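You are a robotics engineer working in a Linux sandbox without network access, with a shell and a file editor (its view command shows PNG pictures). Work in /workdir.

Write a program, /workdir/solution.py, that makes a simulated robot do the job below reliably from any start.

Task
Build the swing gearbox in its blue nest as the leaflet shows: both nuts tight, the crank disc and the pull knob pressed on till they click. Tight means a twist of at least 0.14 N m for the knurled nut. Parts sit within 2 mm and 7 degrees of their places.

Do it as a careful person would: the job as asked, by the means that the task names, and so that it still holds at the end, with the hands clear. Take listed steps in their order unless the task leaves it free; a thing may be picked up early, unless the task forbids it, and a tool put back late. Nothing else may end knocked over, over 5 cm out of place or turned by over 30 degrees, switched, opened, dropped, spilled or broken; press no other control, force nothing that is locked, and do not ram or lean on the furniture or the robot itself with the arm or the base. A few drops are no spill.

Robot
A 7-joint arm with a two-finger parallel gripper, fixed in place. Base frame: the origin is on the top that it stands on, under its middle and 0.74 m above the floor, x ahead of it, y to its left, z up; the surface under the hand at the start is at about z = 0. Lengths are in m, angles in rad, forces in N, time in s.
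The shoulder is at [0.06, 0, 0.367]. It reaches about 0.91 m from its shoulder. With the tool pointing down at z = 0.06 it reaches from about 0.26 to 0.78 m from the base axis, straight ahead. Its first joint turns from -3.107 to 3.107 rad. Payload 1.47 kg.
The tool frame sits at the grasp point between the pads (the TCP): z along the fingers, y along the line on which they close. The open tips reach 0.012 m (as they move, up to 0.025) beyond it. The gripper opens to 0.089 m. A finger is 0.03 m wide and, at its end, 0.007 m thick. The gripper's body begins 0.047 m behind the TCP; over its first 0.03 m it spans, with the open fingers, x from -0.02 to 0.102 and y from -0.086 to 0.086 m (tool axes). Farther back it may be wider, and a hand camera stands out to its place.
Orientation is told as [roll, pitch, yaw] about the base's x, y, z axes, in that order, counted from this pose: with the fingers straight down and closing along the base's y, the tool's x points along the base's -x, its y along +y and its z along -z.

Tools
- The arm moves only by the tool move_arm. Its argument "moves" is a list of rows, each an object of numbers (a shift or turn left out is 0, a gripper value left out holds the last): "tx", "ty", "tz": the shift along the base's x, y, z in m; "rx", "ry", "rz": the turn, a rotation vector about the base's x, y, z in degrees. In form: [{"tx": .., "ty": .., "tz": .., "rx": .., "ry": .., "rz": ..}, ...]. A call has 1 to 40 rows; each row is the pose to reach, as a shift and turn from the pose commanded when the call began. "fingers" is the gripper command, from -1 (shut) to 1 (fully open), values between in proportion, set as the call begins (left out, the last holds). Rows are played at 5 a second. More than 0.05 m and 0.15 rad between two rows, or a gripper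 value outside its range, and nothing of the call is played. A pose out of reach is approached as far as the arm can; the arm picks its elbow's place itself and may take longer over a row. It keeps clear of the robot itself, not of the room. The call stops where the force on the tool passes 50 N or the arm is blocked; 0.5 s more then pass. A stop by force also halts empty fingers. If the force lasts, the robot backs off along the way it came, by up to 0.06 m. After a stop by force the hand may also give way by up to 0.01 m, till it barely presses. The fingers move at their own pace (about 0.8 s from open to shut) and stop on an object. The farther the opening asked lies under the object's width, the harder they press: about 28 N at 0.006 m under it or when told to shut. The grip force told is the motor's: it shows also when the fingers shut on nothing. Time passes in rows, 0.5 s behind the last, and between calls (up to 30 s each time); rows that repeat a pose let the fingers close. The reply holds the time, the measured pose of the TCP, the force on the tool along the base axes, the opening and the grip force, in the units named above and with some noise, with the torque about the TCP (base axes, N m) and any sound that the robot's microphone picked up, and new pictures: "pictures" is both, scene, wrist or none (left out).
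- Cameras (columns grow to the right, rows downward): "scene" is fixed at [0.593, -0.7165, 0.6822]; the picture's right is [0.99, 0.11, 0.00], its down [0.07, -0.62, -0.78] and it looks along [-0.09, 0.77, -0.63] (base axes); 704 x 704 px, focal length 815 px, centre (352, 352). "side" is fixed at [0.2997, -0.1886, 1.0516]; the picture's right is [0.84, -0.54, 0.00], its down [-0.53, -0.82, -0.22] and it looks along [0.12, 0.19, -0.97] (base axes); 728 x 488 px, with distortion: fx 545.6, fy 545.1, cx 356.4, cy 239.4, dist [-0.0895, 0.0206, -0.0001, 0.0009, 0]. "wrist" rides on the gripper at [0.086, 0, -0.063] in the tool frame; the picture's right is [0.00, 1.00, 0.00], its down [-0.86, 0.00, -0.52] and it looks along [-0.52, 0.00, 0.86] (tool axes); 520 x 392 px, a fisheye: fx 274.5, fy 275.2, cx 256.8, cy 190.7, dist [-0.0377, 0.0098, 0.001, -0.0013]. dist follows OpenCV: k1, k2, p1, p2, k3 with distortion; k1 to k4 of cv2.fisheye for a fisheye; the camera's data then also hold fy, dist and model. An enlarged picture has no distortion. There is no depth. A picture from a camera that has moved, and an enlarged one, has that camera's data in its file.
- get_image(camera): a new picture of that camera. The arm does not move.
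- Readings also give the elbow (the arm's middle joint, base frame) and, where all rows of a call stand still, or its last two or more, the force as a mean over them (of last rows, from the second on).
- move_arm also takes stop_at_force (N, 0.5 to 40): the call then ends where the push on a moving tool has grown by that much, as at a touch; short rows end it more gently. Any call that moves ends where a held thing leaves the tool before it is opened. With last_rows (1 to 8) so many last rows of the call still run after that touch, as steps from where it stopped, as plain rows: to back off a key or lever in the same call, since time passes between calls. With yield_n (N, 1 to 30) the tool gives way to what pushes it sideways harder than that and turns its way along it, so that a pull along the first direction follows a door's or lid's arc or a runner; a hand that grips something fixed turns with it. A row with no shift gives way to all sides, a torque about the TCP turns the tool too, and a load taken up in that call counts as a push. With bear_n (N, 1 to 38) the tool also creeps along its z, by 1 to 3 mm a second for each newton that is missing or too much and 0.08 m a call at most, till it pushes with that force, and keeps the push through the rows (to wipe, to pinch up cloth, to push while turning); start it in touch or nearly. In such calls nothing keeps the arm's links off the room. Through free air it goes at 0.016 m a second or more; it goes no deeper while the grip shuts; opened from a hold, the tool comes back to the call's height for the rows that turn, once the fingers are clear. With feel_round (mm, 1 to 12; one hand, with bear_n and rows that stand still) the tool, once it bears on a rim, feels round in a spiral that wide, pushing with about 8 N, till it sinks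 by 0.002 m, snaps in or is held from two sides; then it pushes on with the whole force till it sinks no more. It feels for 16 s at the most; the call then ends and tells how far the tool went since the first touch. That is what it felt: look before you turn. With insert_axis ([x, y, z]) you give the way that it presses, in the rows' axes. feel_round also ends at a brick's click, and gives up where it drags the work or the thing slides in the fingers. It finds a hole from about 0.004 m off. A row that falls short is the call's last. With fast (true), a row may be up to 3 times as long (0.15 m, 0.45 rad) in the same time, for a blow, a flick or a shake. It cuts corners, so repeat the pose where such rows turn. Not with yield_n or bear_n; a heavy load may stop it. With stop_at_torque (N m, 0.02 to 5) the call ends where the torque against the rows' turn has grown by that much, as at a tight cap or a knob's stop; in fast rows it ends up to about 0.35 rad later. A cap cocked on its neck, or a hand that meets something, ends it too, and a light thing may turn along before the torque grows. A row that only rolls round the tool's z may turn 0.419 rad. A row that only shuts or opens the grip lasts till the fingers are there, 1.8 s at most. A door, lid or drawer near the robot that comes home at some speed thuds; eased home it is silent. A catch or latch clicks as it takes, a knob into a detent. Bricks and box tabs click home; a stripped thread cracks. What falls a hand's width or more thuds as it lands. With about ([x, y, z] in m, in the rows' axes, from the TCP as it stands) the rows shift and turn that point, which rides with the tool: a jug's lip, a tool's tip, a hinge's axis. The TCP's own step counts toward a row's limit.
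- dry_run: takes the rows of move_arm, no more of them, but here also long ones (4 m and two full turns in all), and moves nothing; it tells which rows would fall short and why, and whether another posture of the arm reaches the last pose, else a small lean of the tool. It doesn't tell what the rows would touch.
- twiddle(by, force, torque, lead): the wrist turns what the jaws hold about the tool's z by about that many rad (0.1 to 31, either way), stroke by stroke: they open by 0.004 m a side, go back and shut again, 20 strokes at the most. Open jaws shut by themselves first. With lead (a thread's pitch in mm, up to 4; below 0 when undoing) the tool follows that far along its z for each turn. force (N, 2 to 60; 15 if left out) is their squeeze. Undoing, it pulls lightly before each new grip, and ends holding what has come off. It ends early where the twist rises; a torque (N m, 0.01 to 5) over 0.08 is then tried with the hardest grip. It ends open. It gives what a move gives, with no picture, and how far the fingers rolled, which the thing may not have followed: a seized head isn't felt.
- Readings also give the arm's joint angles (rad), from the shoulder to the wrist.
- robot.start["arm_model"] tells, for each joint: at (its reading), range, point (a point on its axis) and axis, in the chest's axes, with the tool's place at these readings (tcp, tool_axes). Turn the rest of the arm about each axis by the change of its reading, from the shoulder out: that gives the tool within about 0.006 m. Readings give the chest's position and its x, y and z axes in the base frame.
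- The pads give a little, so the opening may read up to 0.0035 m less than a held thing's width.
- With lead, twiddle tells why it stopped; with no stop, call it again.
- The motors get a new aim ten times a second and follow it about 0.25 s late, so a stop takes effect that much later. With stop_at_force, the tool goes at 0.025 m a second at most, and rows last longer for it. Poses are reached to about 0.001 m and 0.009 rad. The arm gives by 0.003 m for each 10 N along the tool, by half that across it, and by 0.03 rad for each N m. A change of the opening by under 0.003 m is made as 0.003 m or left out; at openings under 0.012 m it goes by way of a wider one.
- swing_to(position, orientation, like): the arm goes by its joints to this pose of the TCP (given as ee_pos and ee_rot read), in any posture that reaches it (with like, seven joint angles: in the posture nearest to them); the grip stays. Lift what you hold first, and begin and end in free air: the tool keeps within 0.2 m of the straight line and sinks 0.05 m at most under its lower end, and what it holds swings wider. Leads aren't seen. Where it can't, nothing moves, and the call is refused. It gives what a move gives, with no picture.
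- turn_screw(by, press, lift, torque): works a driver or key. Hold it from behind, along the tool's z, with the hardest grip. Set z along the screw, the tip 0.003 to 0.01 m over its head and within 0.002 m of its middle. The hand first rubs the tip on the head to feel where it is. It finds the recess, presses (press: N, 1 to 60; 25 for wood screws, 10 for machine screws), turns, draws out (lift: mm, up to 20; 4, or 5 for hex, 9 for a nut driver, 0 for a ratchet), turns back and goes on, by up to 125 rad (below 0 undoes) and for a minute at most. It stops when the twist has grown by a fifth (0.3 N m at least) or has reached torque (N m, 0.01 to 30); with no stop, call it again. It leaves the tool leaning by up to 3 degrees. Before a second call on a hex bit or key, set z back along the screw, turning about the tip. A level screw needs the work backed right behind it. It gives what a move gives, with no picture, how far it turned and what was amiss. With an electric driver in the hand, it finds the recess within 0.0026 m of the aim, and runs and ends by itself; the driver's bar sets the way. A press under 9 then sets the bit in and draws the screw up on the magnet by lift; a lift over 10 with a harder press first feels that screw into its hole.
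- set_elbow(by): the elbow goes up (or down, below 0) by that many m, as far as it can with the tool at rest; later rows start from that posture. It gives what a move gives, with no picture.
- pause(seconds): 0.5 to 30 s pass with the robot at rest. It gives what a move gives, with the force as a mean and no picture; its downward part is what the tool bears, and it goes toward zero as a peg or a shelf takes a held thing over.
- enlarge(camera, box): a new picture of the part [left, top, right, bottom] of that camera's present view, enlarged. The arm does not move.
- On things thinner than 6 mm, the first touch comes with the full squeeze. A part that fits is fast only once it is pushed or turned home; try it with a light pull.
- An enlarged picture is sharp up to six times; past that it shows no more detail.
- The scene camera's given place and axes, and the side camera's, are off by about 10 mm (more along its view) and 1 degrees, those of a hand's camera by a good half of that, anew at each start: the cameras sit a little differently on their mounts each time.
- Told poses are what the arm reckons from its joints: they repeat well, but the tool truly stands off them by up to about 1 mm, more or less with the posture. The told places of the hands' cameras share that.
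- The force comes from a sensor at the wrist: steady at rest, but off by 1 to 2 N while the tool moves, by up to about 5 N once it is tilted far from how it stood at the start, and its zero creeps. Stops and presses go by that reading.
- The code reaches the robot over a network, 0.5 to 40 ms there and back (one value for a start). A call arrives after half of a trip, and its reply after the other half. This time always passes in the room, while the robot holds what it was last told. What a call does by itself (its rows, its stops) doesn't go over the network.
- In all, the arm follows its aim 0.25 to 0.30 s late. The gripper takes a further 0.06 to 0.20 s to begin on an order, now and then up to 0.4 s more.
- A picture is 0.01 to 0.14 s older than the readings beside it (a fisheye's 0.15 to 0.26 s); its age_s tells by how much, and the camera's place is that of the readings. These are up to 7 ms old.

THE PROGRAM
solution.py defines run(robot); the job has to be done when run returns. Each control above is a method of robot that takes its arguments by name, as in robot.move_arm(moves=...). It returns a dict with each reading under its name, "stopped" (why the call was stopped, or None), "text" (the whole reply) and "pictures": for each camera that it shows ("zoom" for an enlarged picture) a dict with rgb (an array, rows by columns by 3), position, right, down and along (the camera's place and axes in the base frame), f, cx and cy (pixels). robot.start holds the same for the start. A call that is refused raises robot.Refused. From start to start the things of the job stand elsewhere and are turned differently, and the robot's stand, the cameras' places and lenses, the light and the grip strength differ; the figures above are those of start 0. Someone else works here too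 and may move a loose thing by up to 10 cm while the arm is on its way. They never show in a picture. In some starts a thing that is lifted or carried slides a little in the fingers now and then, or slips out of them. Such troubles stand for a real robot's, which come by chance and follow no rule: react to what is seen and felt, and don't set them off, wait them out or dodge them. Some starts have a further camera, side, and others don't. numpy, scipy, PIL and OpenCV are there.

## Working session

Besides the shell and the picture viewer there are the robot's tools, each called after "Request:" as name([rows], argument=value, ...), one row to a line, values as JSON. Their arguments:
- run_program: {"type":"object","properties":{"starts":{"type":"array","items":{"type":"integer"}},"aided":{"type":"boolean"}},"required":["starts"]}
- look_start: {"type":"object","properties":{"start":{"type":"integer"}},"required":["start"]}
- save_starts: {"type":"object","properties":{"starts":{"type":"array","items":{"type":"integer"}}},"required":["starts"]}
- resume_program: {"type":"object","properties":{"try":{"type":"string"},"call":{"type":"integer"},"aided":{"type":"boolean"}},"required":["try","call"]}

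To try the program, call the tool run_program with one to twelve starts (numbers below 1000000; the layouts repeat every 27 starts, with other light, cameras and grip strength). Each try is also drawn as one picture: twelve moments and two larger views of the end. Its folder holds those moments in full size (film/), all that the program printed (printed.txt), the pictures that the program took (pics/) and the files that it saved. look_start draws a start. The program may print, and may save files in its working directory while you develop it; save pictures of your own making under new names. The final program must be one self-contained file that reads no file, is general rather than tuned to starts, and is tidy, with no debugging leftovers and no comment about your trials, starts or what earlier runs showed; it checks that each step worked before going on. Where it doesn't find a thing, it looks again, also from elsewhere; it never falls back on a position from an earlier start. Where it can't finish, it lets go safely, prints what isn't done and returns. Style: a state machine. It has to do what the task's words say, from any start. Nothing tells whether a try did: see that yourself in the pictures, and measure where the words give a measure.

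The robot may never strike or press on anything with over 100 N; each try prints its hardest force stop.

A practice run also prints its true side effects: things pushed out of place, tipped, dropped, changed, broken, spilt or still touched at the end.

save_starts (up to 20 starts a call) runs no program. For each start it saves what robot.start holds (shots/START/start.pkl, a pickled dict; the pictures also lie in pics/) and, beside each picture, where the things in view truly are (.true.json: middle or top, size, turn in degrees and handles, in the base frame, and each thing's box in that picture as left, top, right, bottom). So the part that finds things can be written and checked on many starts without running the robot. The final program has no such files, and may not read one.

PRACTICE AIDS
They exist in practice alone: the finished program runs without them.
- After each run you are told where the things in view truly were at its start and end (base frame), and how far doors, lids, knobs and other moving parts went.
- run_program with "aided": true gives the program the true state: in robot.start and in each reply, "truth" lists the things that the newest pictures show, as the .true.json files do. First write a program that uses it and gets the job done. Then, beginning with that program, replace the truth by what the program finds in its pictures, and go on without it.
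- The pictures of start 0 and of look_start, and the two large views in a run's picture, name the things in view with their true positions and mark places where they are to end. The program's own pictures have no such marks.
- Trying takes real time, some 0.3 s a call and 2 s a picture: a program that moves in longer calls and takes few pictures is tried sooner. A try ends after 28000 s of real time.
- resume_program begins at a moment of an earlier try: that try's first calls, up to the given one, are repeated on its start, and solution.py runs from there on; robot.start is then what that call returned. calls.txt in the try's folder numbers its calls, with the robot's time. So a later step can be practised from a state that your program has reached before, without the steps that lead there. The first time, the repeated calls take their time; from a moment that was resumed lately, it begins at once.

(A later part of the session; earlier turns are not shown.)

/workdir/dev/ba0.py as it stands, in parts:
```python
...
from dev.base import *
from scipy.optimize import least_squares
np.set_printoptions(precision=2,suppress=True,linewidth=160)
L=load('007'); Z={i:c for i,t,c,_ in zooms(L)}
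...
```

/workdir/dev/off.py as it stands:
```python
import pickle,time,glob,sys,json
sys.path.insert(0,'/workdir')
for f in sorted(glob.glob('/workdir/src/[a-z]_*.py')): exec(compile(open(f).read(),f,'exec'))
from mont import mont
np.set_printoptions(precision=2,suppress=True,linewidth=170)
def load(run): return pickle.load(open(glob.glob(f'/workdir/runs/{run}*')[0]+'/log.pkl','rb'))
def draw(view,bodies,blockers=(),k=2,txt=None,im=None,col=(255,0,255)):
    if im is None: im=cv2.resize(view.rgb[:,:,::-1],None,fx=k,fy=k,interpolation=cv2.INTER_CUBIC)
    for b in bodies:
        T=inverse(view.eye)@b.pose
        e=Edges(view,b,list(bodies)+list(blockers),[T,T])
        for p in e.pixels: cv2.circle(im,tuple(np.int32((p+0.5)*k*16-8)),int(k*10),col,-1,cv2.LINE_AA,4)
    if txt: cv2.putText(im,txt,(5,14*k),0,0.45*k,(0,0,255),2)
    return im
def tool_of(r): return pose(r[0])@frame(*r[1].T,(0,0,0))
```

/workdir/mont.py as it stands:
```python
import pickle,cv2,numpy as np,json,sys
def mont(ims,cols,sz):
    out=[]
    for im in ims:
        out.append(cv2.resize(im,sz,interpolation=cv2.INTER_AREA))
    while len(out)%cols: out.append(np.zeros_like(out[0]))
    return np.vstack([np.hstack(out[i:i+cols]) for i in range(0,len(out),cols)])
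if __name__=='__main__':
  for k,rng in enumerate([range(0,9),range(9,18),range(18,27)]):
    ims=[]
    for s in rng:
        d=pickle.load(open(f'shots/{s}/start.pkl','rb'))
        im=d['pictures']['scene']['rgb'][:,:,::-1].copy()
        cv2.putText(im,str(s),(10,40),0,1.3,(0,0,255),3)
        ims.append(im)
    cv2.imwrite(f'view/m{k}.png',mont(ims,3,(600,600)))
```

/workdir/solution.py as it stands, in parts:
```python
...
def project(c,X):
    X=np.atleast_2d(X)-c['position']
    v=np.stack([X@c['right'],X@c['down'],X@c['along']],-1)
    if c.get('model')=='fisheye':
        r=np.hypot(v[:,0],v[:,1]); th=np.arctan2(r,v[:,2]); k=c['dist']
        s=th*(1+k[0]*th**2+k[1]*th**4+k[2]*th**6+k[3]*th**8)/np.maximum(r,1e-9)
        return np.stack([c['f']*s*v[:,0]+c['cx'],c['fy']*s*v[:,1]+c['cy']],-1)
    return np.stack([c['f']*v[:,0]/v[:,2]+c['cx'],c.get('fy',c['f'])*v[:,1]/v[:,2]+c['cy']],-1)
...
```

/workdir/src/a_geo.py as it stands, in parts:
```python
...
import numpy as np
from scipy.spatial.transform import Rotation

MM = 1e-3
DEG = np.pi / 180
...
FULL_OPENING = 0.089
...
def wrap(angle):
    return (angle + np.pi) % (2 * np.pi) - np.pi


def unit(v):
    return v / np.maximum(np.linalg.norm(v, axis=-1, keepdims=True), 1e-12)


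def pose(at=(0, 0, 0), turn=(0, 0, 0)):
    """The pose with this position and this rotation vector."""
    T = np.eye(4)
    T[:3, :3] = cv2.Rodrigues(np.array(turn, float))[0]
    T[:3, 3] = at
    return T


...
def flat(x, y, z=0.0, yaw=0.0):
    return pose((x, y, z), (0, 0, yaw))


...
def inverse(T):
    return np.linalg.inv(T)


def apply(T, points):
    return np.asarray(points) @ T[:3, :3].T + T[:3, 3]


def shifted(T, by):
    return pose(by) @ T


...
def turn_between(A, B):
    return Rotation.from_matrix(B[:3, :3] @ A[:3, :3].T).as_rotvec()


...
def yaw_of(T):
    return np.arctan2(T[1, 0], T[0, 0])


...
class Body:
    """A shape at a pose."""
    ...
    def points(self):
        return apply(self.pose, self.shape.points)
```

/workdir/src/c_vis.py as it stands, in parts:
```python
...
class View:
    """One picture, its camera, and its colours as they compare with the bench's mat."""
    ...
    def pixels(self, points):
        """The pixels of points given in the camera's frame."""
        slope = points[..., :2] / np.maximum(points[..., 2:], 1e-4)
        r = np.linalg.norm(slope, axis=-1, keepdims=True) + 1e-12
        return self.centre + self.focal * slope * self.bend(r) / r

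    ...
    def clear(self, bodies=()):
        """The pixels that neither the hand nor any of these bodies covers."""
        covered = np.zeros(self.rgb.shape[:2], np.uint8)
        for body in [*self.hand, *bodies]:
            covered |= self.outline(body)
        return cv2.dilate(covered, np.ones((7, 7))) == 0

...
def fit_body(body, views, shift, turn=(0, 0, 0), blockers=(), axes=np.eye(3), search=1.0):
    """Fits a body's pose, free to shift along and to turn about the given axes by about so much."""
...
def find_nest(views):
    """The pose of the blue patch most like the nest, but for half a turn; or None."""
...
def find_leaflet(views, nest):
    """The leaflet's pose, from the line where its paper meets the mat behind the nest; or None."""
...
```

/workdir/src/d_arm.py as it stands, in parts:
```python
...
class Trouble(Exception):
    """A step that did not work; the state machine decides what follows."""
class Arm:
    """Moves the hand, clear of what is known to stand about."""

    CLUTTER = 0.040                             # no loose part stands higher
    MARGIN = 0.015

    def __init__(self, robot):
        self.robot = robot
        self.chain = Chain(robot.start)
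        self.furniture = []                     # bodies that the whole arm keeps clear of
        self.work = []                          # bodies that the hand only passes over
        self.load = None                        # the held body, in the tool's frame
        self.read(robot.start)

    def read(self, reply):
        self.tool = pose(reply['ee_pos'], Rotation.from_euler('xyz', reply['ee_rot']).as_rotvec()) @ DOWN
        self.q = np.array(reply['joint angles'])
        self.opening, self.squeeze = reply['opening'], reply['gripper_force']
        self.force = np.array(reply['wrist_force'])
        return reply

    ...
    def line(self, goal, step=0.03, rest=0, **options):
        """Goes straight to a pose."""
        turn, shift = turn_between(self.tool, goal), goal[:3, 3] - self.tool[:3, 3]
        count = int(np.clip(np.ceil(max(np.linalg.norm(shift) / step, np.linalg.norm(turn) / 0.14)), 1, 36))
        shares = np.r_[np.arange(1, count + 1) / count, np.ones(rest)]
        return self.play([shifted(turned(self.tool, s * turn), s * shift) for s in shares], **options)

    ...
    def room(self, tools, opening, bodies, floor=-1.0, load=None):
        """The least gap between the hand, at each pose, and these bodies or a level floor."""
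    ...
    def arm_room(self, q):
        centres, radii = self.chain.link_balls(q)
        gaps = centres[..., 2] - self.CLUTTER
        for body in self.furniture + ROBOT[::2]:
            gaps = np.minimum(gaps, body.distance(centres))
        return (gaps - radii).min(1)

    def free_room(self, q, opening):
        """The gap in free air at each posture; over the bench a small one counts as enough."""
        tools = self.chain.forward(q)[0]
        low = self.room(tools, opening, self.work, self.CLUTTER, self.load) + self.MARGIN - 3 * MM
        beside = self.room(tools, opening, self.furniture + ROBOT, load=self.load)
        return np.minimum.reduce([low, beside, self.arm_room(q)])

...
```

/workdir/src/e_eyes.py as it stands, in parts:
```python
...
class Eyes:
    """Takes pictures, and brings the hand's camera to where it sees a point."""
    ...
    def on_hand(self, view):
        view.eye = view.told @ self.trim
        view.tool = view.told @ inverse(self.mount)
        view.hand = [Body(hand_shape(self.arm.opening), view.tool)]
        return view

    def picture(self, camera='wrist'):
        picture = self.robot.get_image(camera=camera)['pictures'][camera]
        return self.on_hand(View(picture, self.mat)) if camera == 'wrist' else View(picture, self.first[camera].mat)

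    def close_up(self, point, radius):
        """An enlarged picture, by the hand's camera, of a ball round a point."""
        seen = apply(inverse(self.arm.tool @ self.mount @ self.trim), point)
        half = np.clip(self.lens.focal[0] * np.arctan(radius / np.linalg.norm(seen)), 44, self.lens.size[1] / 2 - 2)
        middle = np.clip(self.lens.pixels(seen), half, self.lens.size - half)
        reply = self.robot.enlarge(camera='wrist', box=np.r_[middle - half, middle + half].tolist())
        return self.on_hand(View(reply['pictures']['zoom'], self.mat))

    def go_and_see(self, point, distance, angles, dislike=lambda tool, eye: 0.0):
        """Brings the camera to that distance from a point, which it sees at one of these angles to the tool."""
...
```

```bash
cd /workdir; python - <<'E'
import re
s=open('src/d_arm.py').read()
s=s.replace("""    CLUTTER = 0.040                             # no loose part stands higher
    MARGIN = 0.015
""","""    CLUTTER = 0.040                             # no loose part stands higher
    MARGIN = 0.015
    UNKNOWN = 0.285                             # nor does the leaflet
""")
s=s.replace("""        self.furniture = []                     # bodies that the whole arm keeps clear of
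""","""        self.floor = self.UNKNOWN               # the height that the hand stays over in free air
        self.furniture = []                     # bodies that the whole arm keeps clear of
""")
s=s.replace("gaps = centres[..., 2] - self.CLUTTER\n","gaps = centres[..., 2] - self.floor\n")
s=s.replace("self.room(tools, opening, self.work, self.CLUTTER, self.load)","self.room(tools, opening, self.work, self.floor, self.load)")
open('src/d_arm.py','w').write(s)
s=open('src/a_geo.py').read()
s=s.replace("from scipy.spatial.transform import Rotation","from scipy.optimize import least_squares\nfrom scipy.spatial.transform import Rotation")
open('src/a_geo.py','w').write(s)
s=open('src/e_eyes.py').read()
s+='''
    def retrim(self, trim, views):
        self.trim = trim
        for view in [self.lens, *views]:
            view.eye = view.told @ trim

    def align(self, views):
        """Finds roughly how the camera sits, from close-ups of the nest; gives the nest's pose or None."""
        sightings = []
        for view in views:
            guess = find_nest([view])
            if guess is None:
                return None
            body, support = fit_body(Body(NEST, guess), [view], (5 * MM, 5 * MM, 8 * MM), (DEG, DEG, 3 * DEG))
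            if support < 0.4:
                return None
            sightings.append(body.pose)
        nest, corners = sightings[0], NEST.points[::40]
        sightings = [T if T[:3, 0] @ nest[:3, 0] > 0 else T @ flat(0, 0, 0, np.pi) for T in sightings]
        spread = np.r_[[6 * MM] * 3, [0.6 * DEG] * 3, 0.03, 0.03, 0.1]

        def misfit(u):
            x = u * spread
            truly = apply(nest @ flat(x[6], x[7], 0, x[8]), corners)
            return np.concatenate([u] + [(view.pixels(apply(inverse(view.told @ pose(x[:3], x[3:6])), truly))
                                          - view.project(apply(T, corners))).ravel() / 2
                                         for view, T in zip(views, sightings)])

        x = least_squares(misfit, 0 * spread).x * spread
        self.retrim(pose(x[:3], x[3:6]), views)
        return nest @ flat(x[6], x[7], 0, x[8])

    def calibrate(self, views, nest):
        """Fits how the camera sits, and the poses of the nest and its plate, to views from several sides."""
        def moved(x):
            base = nest @ flat(x[6], x[7], x[8], x[9])
            return self.trim @ pose(x[:3], x[3:6]), Body(NEST, base), Body(PLATE, base @ flat(x[10], x[11], 0, x[12]))

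        def scene(x):
            trim, *bodies = moved(x)
            return [(view, view.told @ trim, body) for view in views for body in bodies]

        spread = np.r_[[2 * MM] * 3, [0.4 * DEG] * 3, MM, MM, 0.4 * MM, 0.5 * DEG, 0.7 * MM, 0.7 * MM, 0.6 * DEG]
        x, support = fit(scene, spread, [Body(NEST, nest), Body(PLATE, nest)])
        return support, *moved(x)
'''
open('src/e_eyes.py','w').write(s)
E
cat > src/h_job.py <<'E'


# ---------------------------------------------------------------- the job

class Job:
    """The state machine. Each state is a method that gives the next state."""

    def __init__(self, robot):
        self.robot = robot
        self.arm = Arm(robot)
        self.eyes = Eyes(robot, self.arm)
        self.nest = self.plate = None
        self.overview = []

    def facing(self, direction):
        """A dislike for tool poses whose camera looks another way over the bench."""
        return lambda tool, eye: 4 * (1 + unit(tool[:3, 0] * [1, 1, 0]) @ direction)

    def search_nest(self):
        """Looks round the bench from high up till the nest shows."""
        arm, eyes = self.arm, self.eyes
        arm.line(shifted(arm.tool, Z * max(0.0, arm.floor + 0.03 - arm.tool[2, 3])), opening=FULL_OPENING)
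        self.guess = find_nest(eyes.first.values())
        return self.survey

    def survey(self):
        """Measures the nest, the leaflet behind it, and how the hand's camera sits."""
        arm, eyes, guess = self.arm, self.eyes, self.guess
        wide, close = [], []
        for side in sorted((1, -1), key=lambda side: side * guess[:3, 1] @ arm.tool[:3, 0]):
            eyes.go_and_see(guess[:3, 3], 0.39, (5, 15), self.facing(side * guess[:3, 1]))
            wide.append(eyes.picture())
            seen = find_nest(wide[-1:])
            close.append(eyes.close_up((guess if seen is None else seen)[:3, 3], 0.115))
        nest = eyes.align(close)
        if nest is None:
            raise Trouble('the nest was not where it had seemed to be')
        eyes.retrim(eyes.trim, wide)
        leaflet = find_leaflet(wide, nest)
        if leaflet is None:
            leaflet = find_leaflet(wide, nest @ flat(0, 0, 0, np.pi))
        if leaflet is None:
            raise Trouble('the leaflet was not seen')
        arm.furniture = [Body(LEAFLET.shape, leaflet @ LEAFLET.pose), Body(LEAFLET_BACK, leaflet)]
        arm.work, arm.floor = [Body(WORKSPACE, nest)], arm.CLUTTER
        first = -np.sign(nest[:3, 1] @ arm.tool[:3, 0]) * nest[:3, 1]
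        for direction, angle in [(np.cross(Z, first), 30), (-first, 8)]:
            eyes.go_and_see(apply(nest, 14 * MM * Z), 0.19, (angle,), self.facing(direction))
            close.append(eyes.close_up(apply(nest, 14 * MM * Z), 0.1))
        support, trim, self.nest, self.plate = max((eyes.calibrate(close, nest @ flat(0, 0, 0, turn))
                                                    for turn in (0, np.pi)), key=lambda result: result[0])
        if support < 0.4:
            raise Trouble('the plate was not seen in the nest')
        eyes.retrim(trim, wide)
        self.overview = wide
        print('trim', trim[:3, 3] / MM, turn_between(pose(), trim) / DEG, support, self.plate.pose[:3, 3], yaw_of(self.plate.pose) / DEG, leaflet[:3, 3], yaw_of(leaflet) / DEG)
E
cat > dev/wrap.py <<'E'


import pickle, time, traceback
np.set_printoptions(precision=4, suppress=True, linewidth=200)
class Spy:
    def __init__(s, robot):
        s.r = robot; s.start = robot.start; s.Refused = robot.Refused; s.log = [('start', {}, dict(robot.start))]; s.t0 = time.time(); s.truth = robot.start.get('truth', [])
    def __getattr__(s, name):
        f = getattr(s.r, name)
        def call(**kw):
            t = time.time()
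            try: r = f(**kw)
            except s.Refused as e:
                print('  REFUSED', name, e); s.log.append((name, kw, {'refused': str(e)})); raise
            s.log.append((name, kw, dict(r)))
            if 'truth' in r and r.get('pictures'): s.truth = r['truth']
            if 'ee_pos' in r:
                k = {a: (round(b, 3) if isinstance(b, float) else b) for a, b in kw.items() if a not in ('moves', 'position', 'orientation', 'like')}
                x = {a: r[a] for a in ('heard', 'mean force', 'fingers rolled', 'strokes') if a in r}
                q = ' like-q %s' % np.round(np.array(kw['like']) - r['joint angles'], 2) if 'like' in kw else ''
                print(f"  #{len(s.log)-1} {name[:5]}{len(kw.get('moves', [])) or ''} {k or ''} t{r['clock']} w{time.time()-s.t0:.0f} p{r['ee_pos']} r{r['ee_rot']} F{r['wrist_force']} o{r['opening']} g{r['gripper_force']} {x or ''}", (r['stopped'] or '')[:70], (str(np.round(r['joint angles'], 2)) + q) if q else '')
            return r
        return call
    def save(s): pickle.dump(s.log, open('log.pkl', 'wb'))
E
cat > dev/r1.py <<'E'
def run(robot):
    spy = Spy(robot)
    try:
        job = Job(spy)
        job.search_nest(); job.survey()
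    except Exception: traceback.print_exc(file=__import__('sys').stdout)
    spy.save()
E
cat > build.sh <<'E'
#!/bin/sh
cd /workdir
cat src/[a-z]_*.py > solution.py
if [ -n "$1" ]; then cat dev/wrap.py dev/$1.py >> solution.py; fi
python -c "import ast;ast.parse(open('solution.py').read())" && wc -l solution.py
E
chmod +x build.sh; ./build.sh r1
```

```text
935 solution.py
```

Request:
run_program(starts=[8,13,2,5], aided=true)

```text
start 8: the program ran to its end; ended at 19 s after 14 calls; force stops 0; side effects: none; picture: runs/010_start8/film.png
truly, at the start (base frame, m): crank gear middle [0.345, -0.054, 0.017], turned 98.0 degrees; idler gear middle [0.271, -0.323, 0.01], turned -135.0 degrees; worm gear middle [0.39, 0.102, 0.018], turned -179.0 degrees; steel worm middle [0.21, -0.316, 0.004], turned -152.0 degrees; gearbox cover middle [0.305, -0.45, 0.014], turned -170.0 degrees; knurled nut middle [0.053, -0.285, 0.006], turned -108.0 degrees; knurled nut middle [0.173, -0.469, 0.006], turned 171.0 degrees; crank disc middle [0.285, -0.066, 0.009], turned 39.0 degrees; pull knob middle [0.037, -0.333, 0.01], turned 142.0 degrees; gearbox leaflet middle [0.49, -0.147, 0.133], turned -94.0 degrees; gearbox plate middle [0.204, -0.142, 0.028], turned -94.0 degrees
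truly, at the end (base frame, m): crank gear middle [0.345, -0.054, 0.017], turned 98.0 degrees; idler gear middle [0.271, -0.323, 0.01], turned -135.0 degrees; worm gear middle [0.39, 0.102, 0.018], turned -179.0 degrees; steel worm middle [0.21, -0.316, 0.004], turned -152.0 degrees; gearbox cover middle [0.305, -0.45, 0.014], turned -170.0 degrees; knurled nut middle [0.053, -0.285, 0.006], turned -108.0 degrees; knurled nut middle [0.173, -0.469, 0.006], turned 171.0 degrees; crank disc middle [0.285, -0.066, 0.009], turned 39.0 degrees; pull knob middle [0.037, -0.333, 0.01], turned 142.0 degrees; gearbox plate middle [0.204, -0.142, 0.028], turned -94.0 degrees; gearbox leaflet middle [0.49, -0.147, 0.133], turned -94.0 degrees
  #1 move_1 {'fingers': 1.0} t0.8 w1 p[0.3957, -0.3307, 0.3253] r[0.0, 0.0, 0.002] F[0.1, 0.1, 0.0] o0.0889 g0.1 {'mean force': [-0.03, 0.01, 0.02]}  
  REFUSED swing_to it found no way there; nothing moved
  #3 swing  t3.4 w4 p[0.5018, -0.3643, 0.3514] r[-0.52, -0.745, 0.422] F[-0.8, 0.7, -0.3] o0.0889 g0.0   [-0.71 -0.    0.    2.23  1.34  0.33  1.03] like-q [ 0.01 -0.   -0.    0.   -0.01 -0.    0.01]
  #4 swing  t5.7 w9 p[0.3068, -0.3982, 0.3467] r[-0.782, -0.551, 0.026] F[-0.2, 0.8, 0.4] o0.0889 g0.0   [-1.35 -0.25  0.44  2.36  2.73 -0.11 -0.28] like-q [ 0.01  0.01 -0.04 -0.01  0.12 -0.01 -0.14]
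  #5 swing  t7.9 w11 p[0.187, -0.1539, 0.3133] r[-0.002, -0.001, 0.004] F[0.1, 0.2, -0.1] o0.0889 g0.0   [-0.08 -0.5  -0.56  2.48  2.86 -1.11 -0.45] like-q [ 0.01  0.   -0.01 -0.   -0.   -0.    0.01]
  #8 swing  t12.1 w19 p[0.1485, -0.1516, 0.325] r[0.002, 0.0, 3.138] F[0.1, 0.1, -0.1] o0.0889 g0.0   [-0.26 -0.6  -0.48  2.52  2.86 -1.17  2.59] like-q [ 0. -0. -0. -0.  0. -0. -0.]
  #11 swing  t14.9 w26 p[0.2074, -0.1342, 0.1156] r[0.004, 0.0, -2.091] F[-0.2, 0.1, -0.2] o0.0889 g0.0   [-1.57  0.14  0.94  2.7   2.84 -0.38  1.74] like-q [ 0.06 -0.   -0.07 -0.01  0.02 -0.   -0.02]
  #13 swing  t18.9 w32 p[0.2607, -0.1638, 0.1386] r[0.002, -0.002, -0.354] F[0.3, 0.0, -0.2] o0.0889 g0.1   [-0.7  -0.29  0.02  2.99  0.02  0.44  2.79] like-q [ 0.02  0.   -0.02 -0.   -0.02  0.    0.01]
trim [1.4829 3.0444 2.8454] [-0.2174 -0.0698  0.5342] 0.7152140823212991 [ 0.2046 -0.1426  0.0003] -94.37713229505813 [ 0.3946 -0.1391  0.0021] -93.62504839530952

start 13: the program ran to its end; ended at 17 s after 11 calls; force stops 0; side effects: none; picture: runs/010_start13/film.png
truly, at the start (base frame, m): crank gear middle [0.895, -0.032, 0.017], turned -18.0 degrees; idler gear middle [0.755, -0.036, 0.01], turned 125.0 degrees; worm gear middle [0.637, 0.046, 0.018], turned -88.0 degrees; steel worm middle [0.629, 0.203, 0.004], turned 59.0 degrees; gearbox cover middle [0.428, 0.08, 0.014], turned -115.0 degrees; knurled nut middle [0.66, 0.268, 0.006], turned 163.0 degrees; knurled nut middle [0.58, 0.27, 0.006], turned -4.0 degrees; crank disc middle [0.74, 0.235, 0.009], turned -3.0 degrees; pull knob middle [0.592, 0.07, 0.01], turned 12.0 degrees
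truly, at the end (base frame, m): crank gear middle [0.895, -0.032, 0.017], turned -18.0 degrees; idler gear middle [0.755, -0.036, 0.01], turned 125.0 degrees; worm gear middle [0.637, 0.046, 0.018], turned -88.0 degrees; steel worm middle [0.629, 0.203, 0.004], turned 59.0 degrees; gearbox cover middle [0.428, 0.08, 0.014], turned -115.0 degrees; knurled nut middle [0.66, 0.268, 0.006], turned 163.0 degrees; knurled nut middle [0.58, 0.27, 0.006], turned -4.0 degrees; crank disc middle [0.74, 0.235, 0.009], turned -3.0 degrees; pull knob middle [0.592, 0.07, 0.01], turned 12.0 degrees; gearbox plate middle [0.773, 0.079, 0.028], turned 177.0 degrees; gearbox leaflet middle [0.76, -0.199, 0.133], turned 177.0 degrees
  #1 move_1 {'fingers': 1.0} t0.9 w1 p[0.2615, -0.1858, 0.3269] r[0.004, 0.002, 0.002] F[-0.1, 0.1, 0.1] o0.0888 g0.0 {'mean force': [0.02, 0.0, 0.03]}  
  #2 swing  t3.7 w5 p[0.695, 0.1197, 0.3183] r[-0.253, -0.073, 1.407] F[0.0, 0.0, 0.1] o0.0888 g0.1   [ 0.19  0.41 -0.    1.6  -0.03  0.86  1.95] like-q [ 0.01  0.   -0.   -0.    0.    0.    0.  ]
  #5 swing  t8.7 w12 p[0.7424, 0.0333, 0.3253] r[0.002, 0.003, -2.096] F[0.0, 0.0, -0.1] o0.0888 g0.1   [ 0.04  0.89  0.02  0.73 -0.01  1.52 -0.99] like-q [ 0.01  0.   -0.02 -0.    0.01  0.   -0.01]
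  #8 swing  t11.7 w18 p[0.764, 0.0798, 0.1103] r[0.0, 0.003, -0.349] F[0.3, 0.2, 0.4] o0.0888 g0.2   [ 0.1   1.17  0.02  0.84 -0.02  1.14 -2.67] like-q [ 0.01 -0.01 -0.02  0.02  0.02 -0.01 -0.01]
  #10 swing  t17.2 w25 p[0.7619, 0.138, 0.1337] r[-0.002, 0.003, 1.747] F[0.2, 0.0, 0.2] o0.0888 g0.1   [ 0.22  1.18 -0.07  0.75  0.07  1.21  1.57] like-q [-0.03  0.    0.07 -0.01 -0.07  0.    0.02]
trim [-1.5681 -3.58   -1.0933] [-0.0314 -0.2993  0.7163] 0.7241183480520837 [ 0.7718  0.0779 -0.0057] 177.01162097566004 [ 0.7635 -0.105  -0.0046] 177.77752037128292

start 2: the program ran to its end; ended at 14 s after 11 calls; force stops 0; side effects: none; picture: runs/010_start2/film.png
truly, at the start (base frame, m): crank gear middle [0.636, 0.154, 0.017], turned 46.0 degrees; idler gear middle [0.72, 0.429, 0.01], turned -169.0 degrees; worm gear middle [0.747, 0.22, 0.018], turned 160.0 degrees; steel worm middle [0.401, 0.185, 0.004], turned -51.0 degrees; gearbox cover middle [0.434, 0.004, 0.014], turned 175.0 degrees; knurled nut middle [0.287, 0.161, 0.006], turned -69.0 degrees; knurled nut middle [0.391, 0.226, 0.006], turned 146.0 degrees; crank disc middle [0.566, 0.066, 0.009], turned -136.0 degrees; pull knob middle [0.329, 0.2, 0.01], turned -53.0 degrees; gearbox plate middle [0.51, 0.154, 0.028], turned -134.0 degrees
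truly, at the end (base frame, m): crank gear middle [0.636, 0.154, 0.017], turned 46.0 degrees; idler gear middle [0.72, 0.429, 0.01], turned -169.0 degrees; worm gear middle [0.747, 0.22, 0.018], turned 160.0 degrees; steel worm middle [0.401, 0.185, 0.004], turned -51.0 degrees; gearbox cover middle [0.434, 0.004, 0.014], turned 175.0 degrees; knurled nut middle [0.287, 0.161, 0.006], turned -69.0 degrees; knurled nut middle [0.391, 0.226, 0.006], turned 146.0 degrees; crank disc middle [0.566, 0.066, 0.009], turned -136.0 degrees; pull knob middle [0.329, 0.2, 0.01], turned -53.0 degrees; gearbox plate middle [0.51, 0.154, 0.028], turned -134.0 degrees; gearbox leaflet middle [0.674, -0.069, 0.133], turned -136.0 degrees
  #1 move_2 {'fingers': 1.0} t1.1 w2 p[0.2848, 0.2297, 0.3155] r[0.002, -0.002, 0.0] F[0.6, 0.0, 0.0] o0.0888 g0.0   
  #2 swing  t3.2 w4 p[0.4992, 0.1474, 0.3175] r[0.001, 0.0, -0.695] F[0.3, 0.3, -0.1] o0.0888 g0.0   [ 0.38 -0.01 -0.05  2.08  0.    1.07 -2.12] like-q [-0.06  0.    0.05 -0.    0.    0.   -0.  ]
  #5 swing  t8.3 w13 p[0.5268, 0.1266, 0.3171] r[0.0, 0.0, 2.44] F[0.4, 0.5, -0.4] o0.0888 g0.1   [ 0.35  0.06 -0.08  2.    0.    1.08  0.96] like-q [-0.08 -0.    0.08 -0.   -0.   -0.   -0.  ]
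  #8 swing  t11.1 w19 p[0.5186, 0.1618, 0.1051] r[0.003, -0.002, -2.445] F[0.1, -0.4, -0.6] o0.0888 g0.0   [ 0.33  0.44  0.01  2.18 -0.02  0.52 -0.34] like-q [ 0.01 -0.   -0.01 -0.    0.02  0.   -0.02]
  #10 swing  t13.6 w24 p[0.5396, 0.1039, 0.1292] r[0.0, 0.0, -1.047] F[0.5, 0.0, -0.5] o0.0888 g0.0   [ 0.22  0.39 -0.01  2.16  0.    0.59 -1.88] like-q [-0.01 -0.    0.01  0.   -0.    0.    0.  ]
trim [  4.4224 -11.2649  -6.795 ] [ 0.1176 -0.0197 -0.5047] 0.6234519068839369 [ 0.5114  0.1537 -0.0134] -133.8642657735597 [ 0.6075 -0.0006 -0.0101] -136.3420540928449

start 5: the program ran to its end; ended at 16 s after 12 calls; force stops 0; side effects: none; picture: runs/010_start5/film.png
truly, at the start (base frame, m): crank gear middle [0.261, 0.353, 0.017], turned -74.0 degrees; idler gear middle [0.037, 0.308, 0.01], turned -168.0 degrees; worm gear middle [0.311, 0.15, 0.018], turned -65.0 degrees; steel worm middle [0.374, 0.076, 0.004], turned -164.0 degrees; gearbox cover middle [0.473, -0.127, 0.014], turned -99.0 degrees; knurled nut middle [0.542, -0.242, 0.006], turned -51.0 degrees; knurled nut middle [0.583, -0.168, 0.006], turned -11.0 degrees; crank disc middle [0.178, -0.114, 0.009], turned 141.0 degrees; pull knob middle [0.43, -0.257, 0.01], turned 130.0 degrees; gearbox plate middle [0.304, 0.019, 0.028], turned -51.0 degrees; gearbox leaflet middle [0.498, 0.169, 0.133], turned -49.0 degrees
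truly, at the end (base frame, m): crank gear middle [0.261, 0.353, 0.017], turned -74.0 degrees; idler gear middle [0.037, 0.308, 0.01], turned -168.0 degrees; worm gear middle [0.311, 0.15, 0.018], turned -65.0 degrees; steel worm middle [0.374, 0.076, 0.004], turned -164.0 degrees; gearbox cover middle [0.473, -0.127, 0.014], turned -99.0 degrees; knurled nut middle [0.542, -0.242, 0.006], turned -51.0 degrees; knurled nut middle [0.583, -0.168, 0.006], turned -11.0 degrees; crank disc middle [0.178, -0.114, 0.009], turned 141.0 degrees; pull knob middle [0.43, -0.257, 0.01], turned 130.0 degrees; gearbox plate middle [0.304, 0.019, 0.028], turned -51.0 degrees; gearbox leaflet middle [0.498, 0.169, 0.133], turned -49.0 degrees
  #1 move_1 {'fingers': 1.0} t0.9 w1 p[0.4337, -0.1067, 0.3148] r[0.0, 0.0, 0.0] F[-0.4, 0.2, 0.3] o0.0888 g0.0   
  #2 swing  t2.7 w4 p[0.305, 0.0081, 0.3129] r[0.0, 0.0, 0.698] F[0.2, 0.2, 0.6] o0.0888 g0.1   [ 0.03 -0.82  0.    2.74  0.    1.22  2.48] like-q [-0.  0. -0. -0. -0.  0. -0.]
  #5 swing  t7.0 w12 p[0.3254, 0.0272, 0.3131] r[0.0, 0.0, -2.447] F[0.2, 0.0, 0.3] o0.0888 g0.1   [ 0.12 -0.73 -0.02  2.69 -0.01  1.17 -0.58] like-q [-0.02  0.    0.02 -0.    0.01 -0.   -0.02]
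  #8 swing  t10.3 w20 p[0.5082, 0.018, 0.2273] r[0.752, -0.038, -1.942] F[0.0, 0.1, 0.1] o0.0888 g0.0   [ 0.04 -0.08  0.01  2.59 -1.75  0.31  0.48] like-q [ 0.01  0.   -0.01 -0.    0.    0.    0.  ]
  #9 swing  t12.3 w22 p[0.2971, 0.0278, 0.1115] r[0.003, -0.002, -1.049] F[-0.1, 0.4, 0.0] o0.0888 g0.1   [ 0.58  0.22 -0.55  2.56 -2.84 -0.41  0.81] like-q [-0.03  0.    0.03 -0.01 -0.01 -0.    0.01]
  #11 swing  t16.3 w30 p[0.349, 0.0594, 0.1341] r[0.0, -0.004, 0.7] F[-0.1, 0.1, 0.4] o0.0888 g0.0   [ 0.21 -0.14 -0.01  2.87  0.    0.4   2.64] like-q [-0.01  0.    0.01 -0.   -0.    0.    0.  ]
trim [-3.0325  0.1937  0.9132] [-0.1353 -0.8933  1.6463] 0.64283135275041 [ 0.3029  0.0217 -0.0043] -52.930452425993764 [ 0.4244  0.1089 -0.0028] -49.66880563122464
```

```bash
cd /workdir; ls -la --time-style=full-iso runs/010_*/log.pkl runs/010_*/film.png runs/010_*/solution.py
```

```text
-rw-r--r-- 1 agent agent  749925 1970-01-01 00:00:00.000000000 +0000 runs/010_start13/film.png
-rw-r--r-- 1 agent agent 7662776 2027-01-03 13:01:05.228231893 +0000 runs/010_start13/log.pkl
-rw-r--r-- 1 agent agent   47033 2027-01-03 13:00:37.130506317 +0000 runs/010_start13/solution.py
-rw-r--r-- 1 agent agent  788507 1970-01-01 00:00:00.000000000 +0000 runs/010_start2/film.png
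-rw-r--r-- 1 agent agent 7663031 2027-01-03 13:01:04.471192861 +0000 runs/010_start2/log.pkl
-rw-r--r-- 1 agent agent   47033 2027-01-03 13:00:37.128470627 +0000 runs/010_start2/solution.py
-rw-r--r-- 1 agent agent  818260 1970-01-01 00:00:00.000000000 +0000 runs/010_start5/film.png
-rw-r--r-- 1 agent agent 7665913 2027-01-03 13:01:10.003193063 +0000 runs/010_start5/log.pkl
-rw-r--r-- 1 agent agent   47033 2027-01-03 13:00:37.222303072 +0000 runs/010_start5/solution.py
-rw-r--r-- 1 agent agent  872664 1970-01-01 00:00:00.000000000 +0000 runs/010_start8/film.png
-rw-r--r-- 1 agent agent 7668760 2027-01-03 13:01:13.363220508 +0000 runs/010_start8/log.pkl
-rw-r--r-- 1 agent agent   47033 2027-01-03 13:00:37.129409777 +0000 runs/010_start8/solution.py
```

View /workdir/runs/010_start8/film.png

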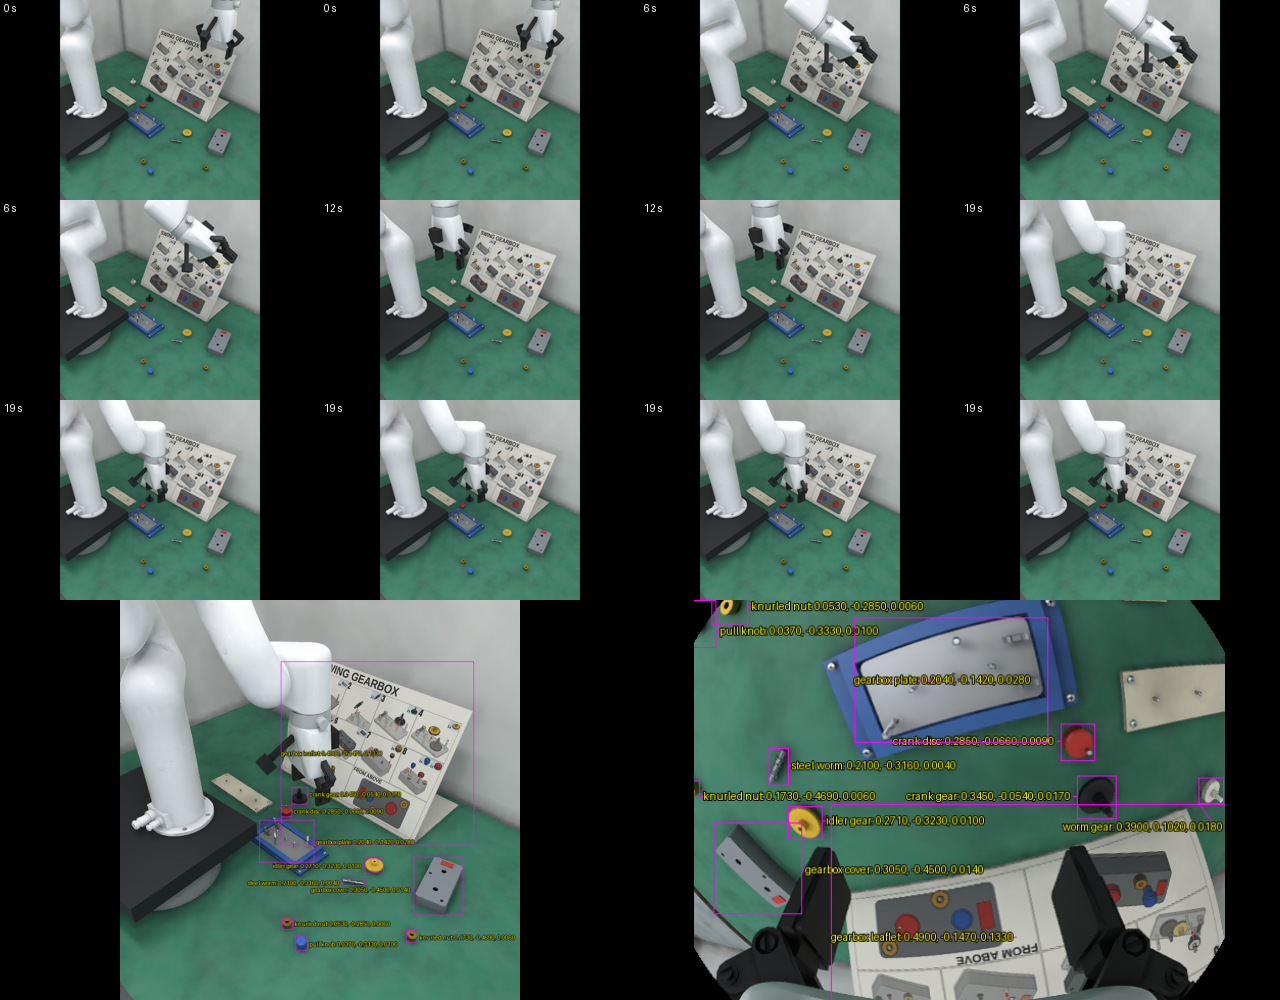

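```bash
cd /workdir; python - <<'E'
s=open('src/e_eyes.py').read()
s=s.replace("nest, corners = sightings[0], NEST.points[::40]","nest, corners = flat(*sightings[0][:2, 3], 0, yaw_of(sightings[0])), NEST.points[::40]")
open('src/e_eyes.py','w').write(s)
E
cat >> dev/off.py <<'E'
class Refused(Exception): pass
class Replay:
    """gives logged replies in order"""
    Refused=Refused
    def __init__(s,L,i=0): s.L=L; s.i=i; s.start=L[0][2]
    def __getattr__(s,name):
        def call(**kw):
            s.i+=1
            if s.i>=len(s.L): raise StopIteration
            n,k,r=s.L[s.i]
            assert n==name,(s.i,n,name)
            if 'refused' in r: raise Refused(r['refused'])
            return r
        return call
def runs(pre): return sorted(glob.glob(f'/workdir/runs/{pre}*/'),key=lambda p:(p.split('_start')[0],int(p.split('_start')[1][:-1])))
def loadp(p): return pickle.load(open(p+'log.pkl','rb'))
def pics(L): return [(i,n,next(iter(r['pictures'].values()))) for i,(n,k,r) in enumerate(L) if n in('get_image','enlarge') and 'pictures' in r]
E
cat > dev/t_sv.py <<'E'
from dev.off import *
ims=[]
for p in runs('010'):
    L=loadp(p); t=time.time()
    j=Job(Replay(L)); eyes=j.eyes
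    V=[eyes.on_hand(View(c,eyes.mat)) for i,n,c in pics(L)]
    wide=[V[0],V[2]]; close=[V[1],V[3]]
    nest=eyes.align(close); print(p,eyes.trim[:3,3]/MM,turn_between(pose(),eyes.trim)/DEG,nest[:3,3]/MM)
    eyes.retrim(eyes.trim,V)
    lf=find_leaflet(wide,nest)
    if lf is None: lf=find_leaflet(wide,nest@flat(0,0,0,np.pi))
    close+=V[4:]
    R=[eyes.calibrate(close,nest@flat(0,0,0,a)) for a in (0,np.pi)]
    s,trim,N,P=max(R,key=lambda r:r[0])
    print('  ',[r[0] for r in R],trim[:3,3]/MM,turn_between(pose(),trim)/DEG,N.pose[:3,3]/MM,P.pose[:3,3]/MM,yaw_of(P.pose)/DEG,lf[:3,3]/MM,yaw_of(lf)/DEG,time.time()-t)
    eyes.retrim(trim,V)
    for v in V:
        im=draw(v,[N,P]+([Body(LEAFLET.shape,lf@LEAFLET.pose)] if v.fisheye else []),k=1)
        if v.fisheye: im[~v.clear(ROBOT)]//=2
        ims.append(im)
    # pose change between reply and picture
    for i,n,c in pics(L):
        if 'ee_pos' in L[i-1][2]:
            j.arm.read(L[i-1][2]); v=eyes.on_hand(View(c,eyes.mat)); print('    drift',(v.tool[:3,3]-j.arm.tool[:3,3])/MM,turn_between(v.tool,j.arm.tool)/DEG,c.get('age_s'))
cv2.imwrite('view/a.png',mont([im for k,im in enumerate(ims) if k%6 in(0,2)],3,(650,490)))
cv2.imwrite('view/b.png',mont([im for k,im in enumerate(ims) if k%6 not in(0,2)],4,(440,440)))
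E
python -m dev.t_sv
```

```text
/workdir/runs/010_start2/ [  2.9   -1.92 -17.26] [ 0.49  0.07 -0.01] [511.28 153.83   0.  ]
   [np.float64(0.5252571561272393), np.float64(0.6446182239382355)] [  4.43  -4.33 -18.35] [ 0.11 -0.   -0.59] [511.07 153.88   0.01] [511.06 153.9    0.01] -133.76710223018227 [607.82  -1.3    0.04] -136.42438618822172 1.376701831817627
    drift [-0.17  0.33 -0.13] [-0.08 -0.04  0.  ] 0.17
    drift [ 0.22 -0.05 -0.46] [0.17 0.26 0.01] 0.161
    drift [ 0.29  0.04 -0.38] [-0.06  0.34  0.04] 0.179
    drift [-0.12 -0.1  -0.26] [-0.1   0.1  -0.02] 0.183
/workdir/runs/010_start5/ [-4.54  3.46 -2.75] [ 0.01 -0.18 -0.01] [302.61  21.19   0.  ]
   [np.float64(0.519783467668867), np.float64(0.6442448455968193)] [-3.06  2.4  -2.79] [-0.14 -0.89  1.65] [302.75  21.52   0.02] [302.78  21.51   0.02] -52.93371750653956 [424.56 108.96   0.04] -49.73161929709931 1.2925934791564941
    drift [0.11 0.04 0.16] [ 0.03  0.08 -0.05] 0.166
    drift [-0.3  -0.09  0.17] [-0.19 -0.13 -0.02] 0.159
    drift [-0.09 -0.24 -0.14] [ 0.02 -0.18  0.  ] 0.174
    drift [ 0.38 -0.08  0.4 ] [ 0.    0.04 -0.02] 0.179
/workdir/runs/010_start8/ [1.31 3.33 2.87] [-0.16  0.14  0.07] [ 204.42 -142.23    0.  ]
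   [np.float64(0.5792553431019506), np.float64(0.7169181217061144)] [1.5  2.91 3.04] [-0.22 -0.07  0.53] [ 204.33 -142.59    0.01] [ 204.36 -142.52    0.01] -94.39845807069037 [ 395.85 -140.1     0.03] -93.60222312270682 1.3009428977966309
    drift [ 0.09 -0.36  0.12] [-0.05  0.02 -0.02] 0.192
    drift [ 0.31  0.01 -0.02] [ 0.02  0.01 -0.08] 0.211
    drift [-0.12  0.18  0.19] [ 0.01  0.03 -0.07] 0.196
    drift [-0.03 -0.16  0.14] [-0.04 -0.   -0.01] 0.186
/workdir/runs/010_start13/ [-1.37  0.24 -6.04] [ 0.02 -0.09 -0.02] [770.87  78.     0.  ]
   [np.float64(0.6949067168574534), np.float64(0.5535592474606524)] [-0.29 -2.01 -4.53] [-0.13 -0.74  1.04] [771.42  77.83  -1.75] [771.45  77.84  -1.75] 176.5107151394465 [ 762.09 -105.29   -0.02] 177.95189523442352 1.2025485038757324
    drift [-0.71  0.37  0.36] [-0.07 -0.14 -0.03] 0.183
    drift [-0.03 -0.21  0.38] [ 0.04 -0.02 -0.04] 0.169
    drift [0.12 0.12 0.21] [-0.09 -0.04  0.04] 0.174
    drift [-0.24  0.31  0.4 ] [ 0.05 -0.19 -0.07] 0.193
```

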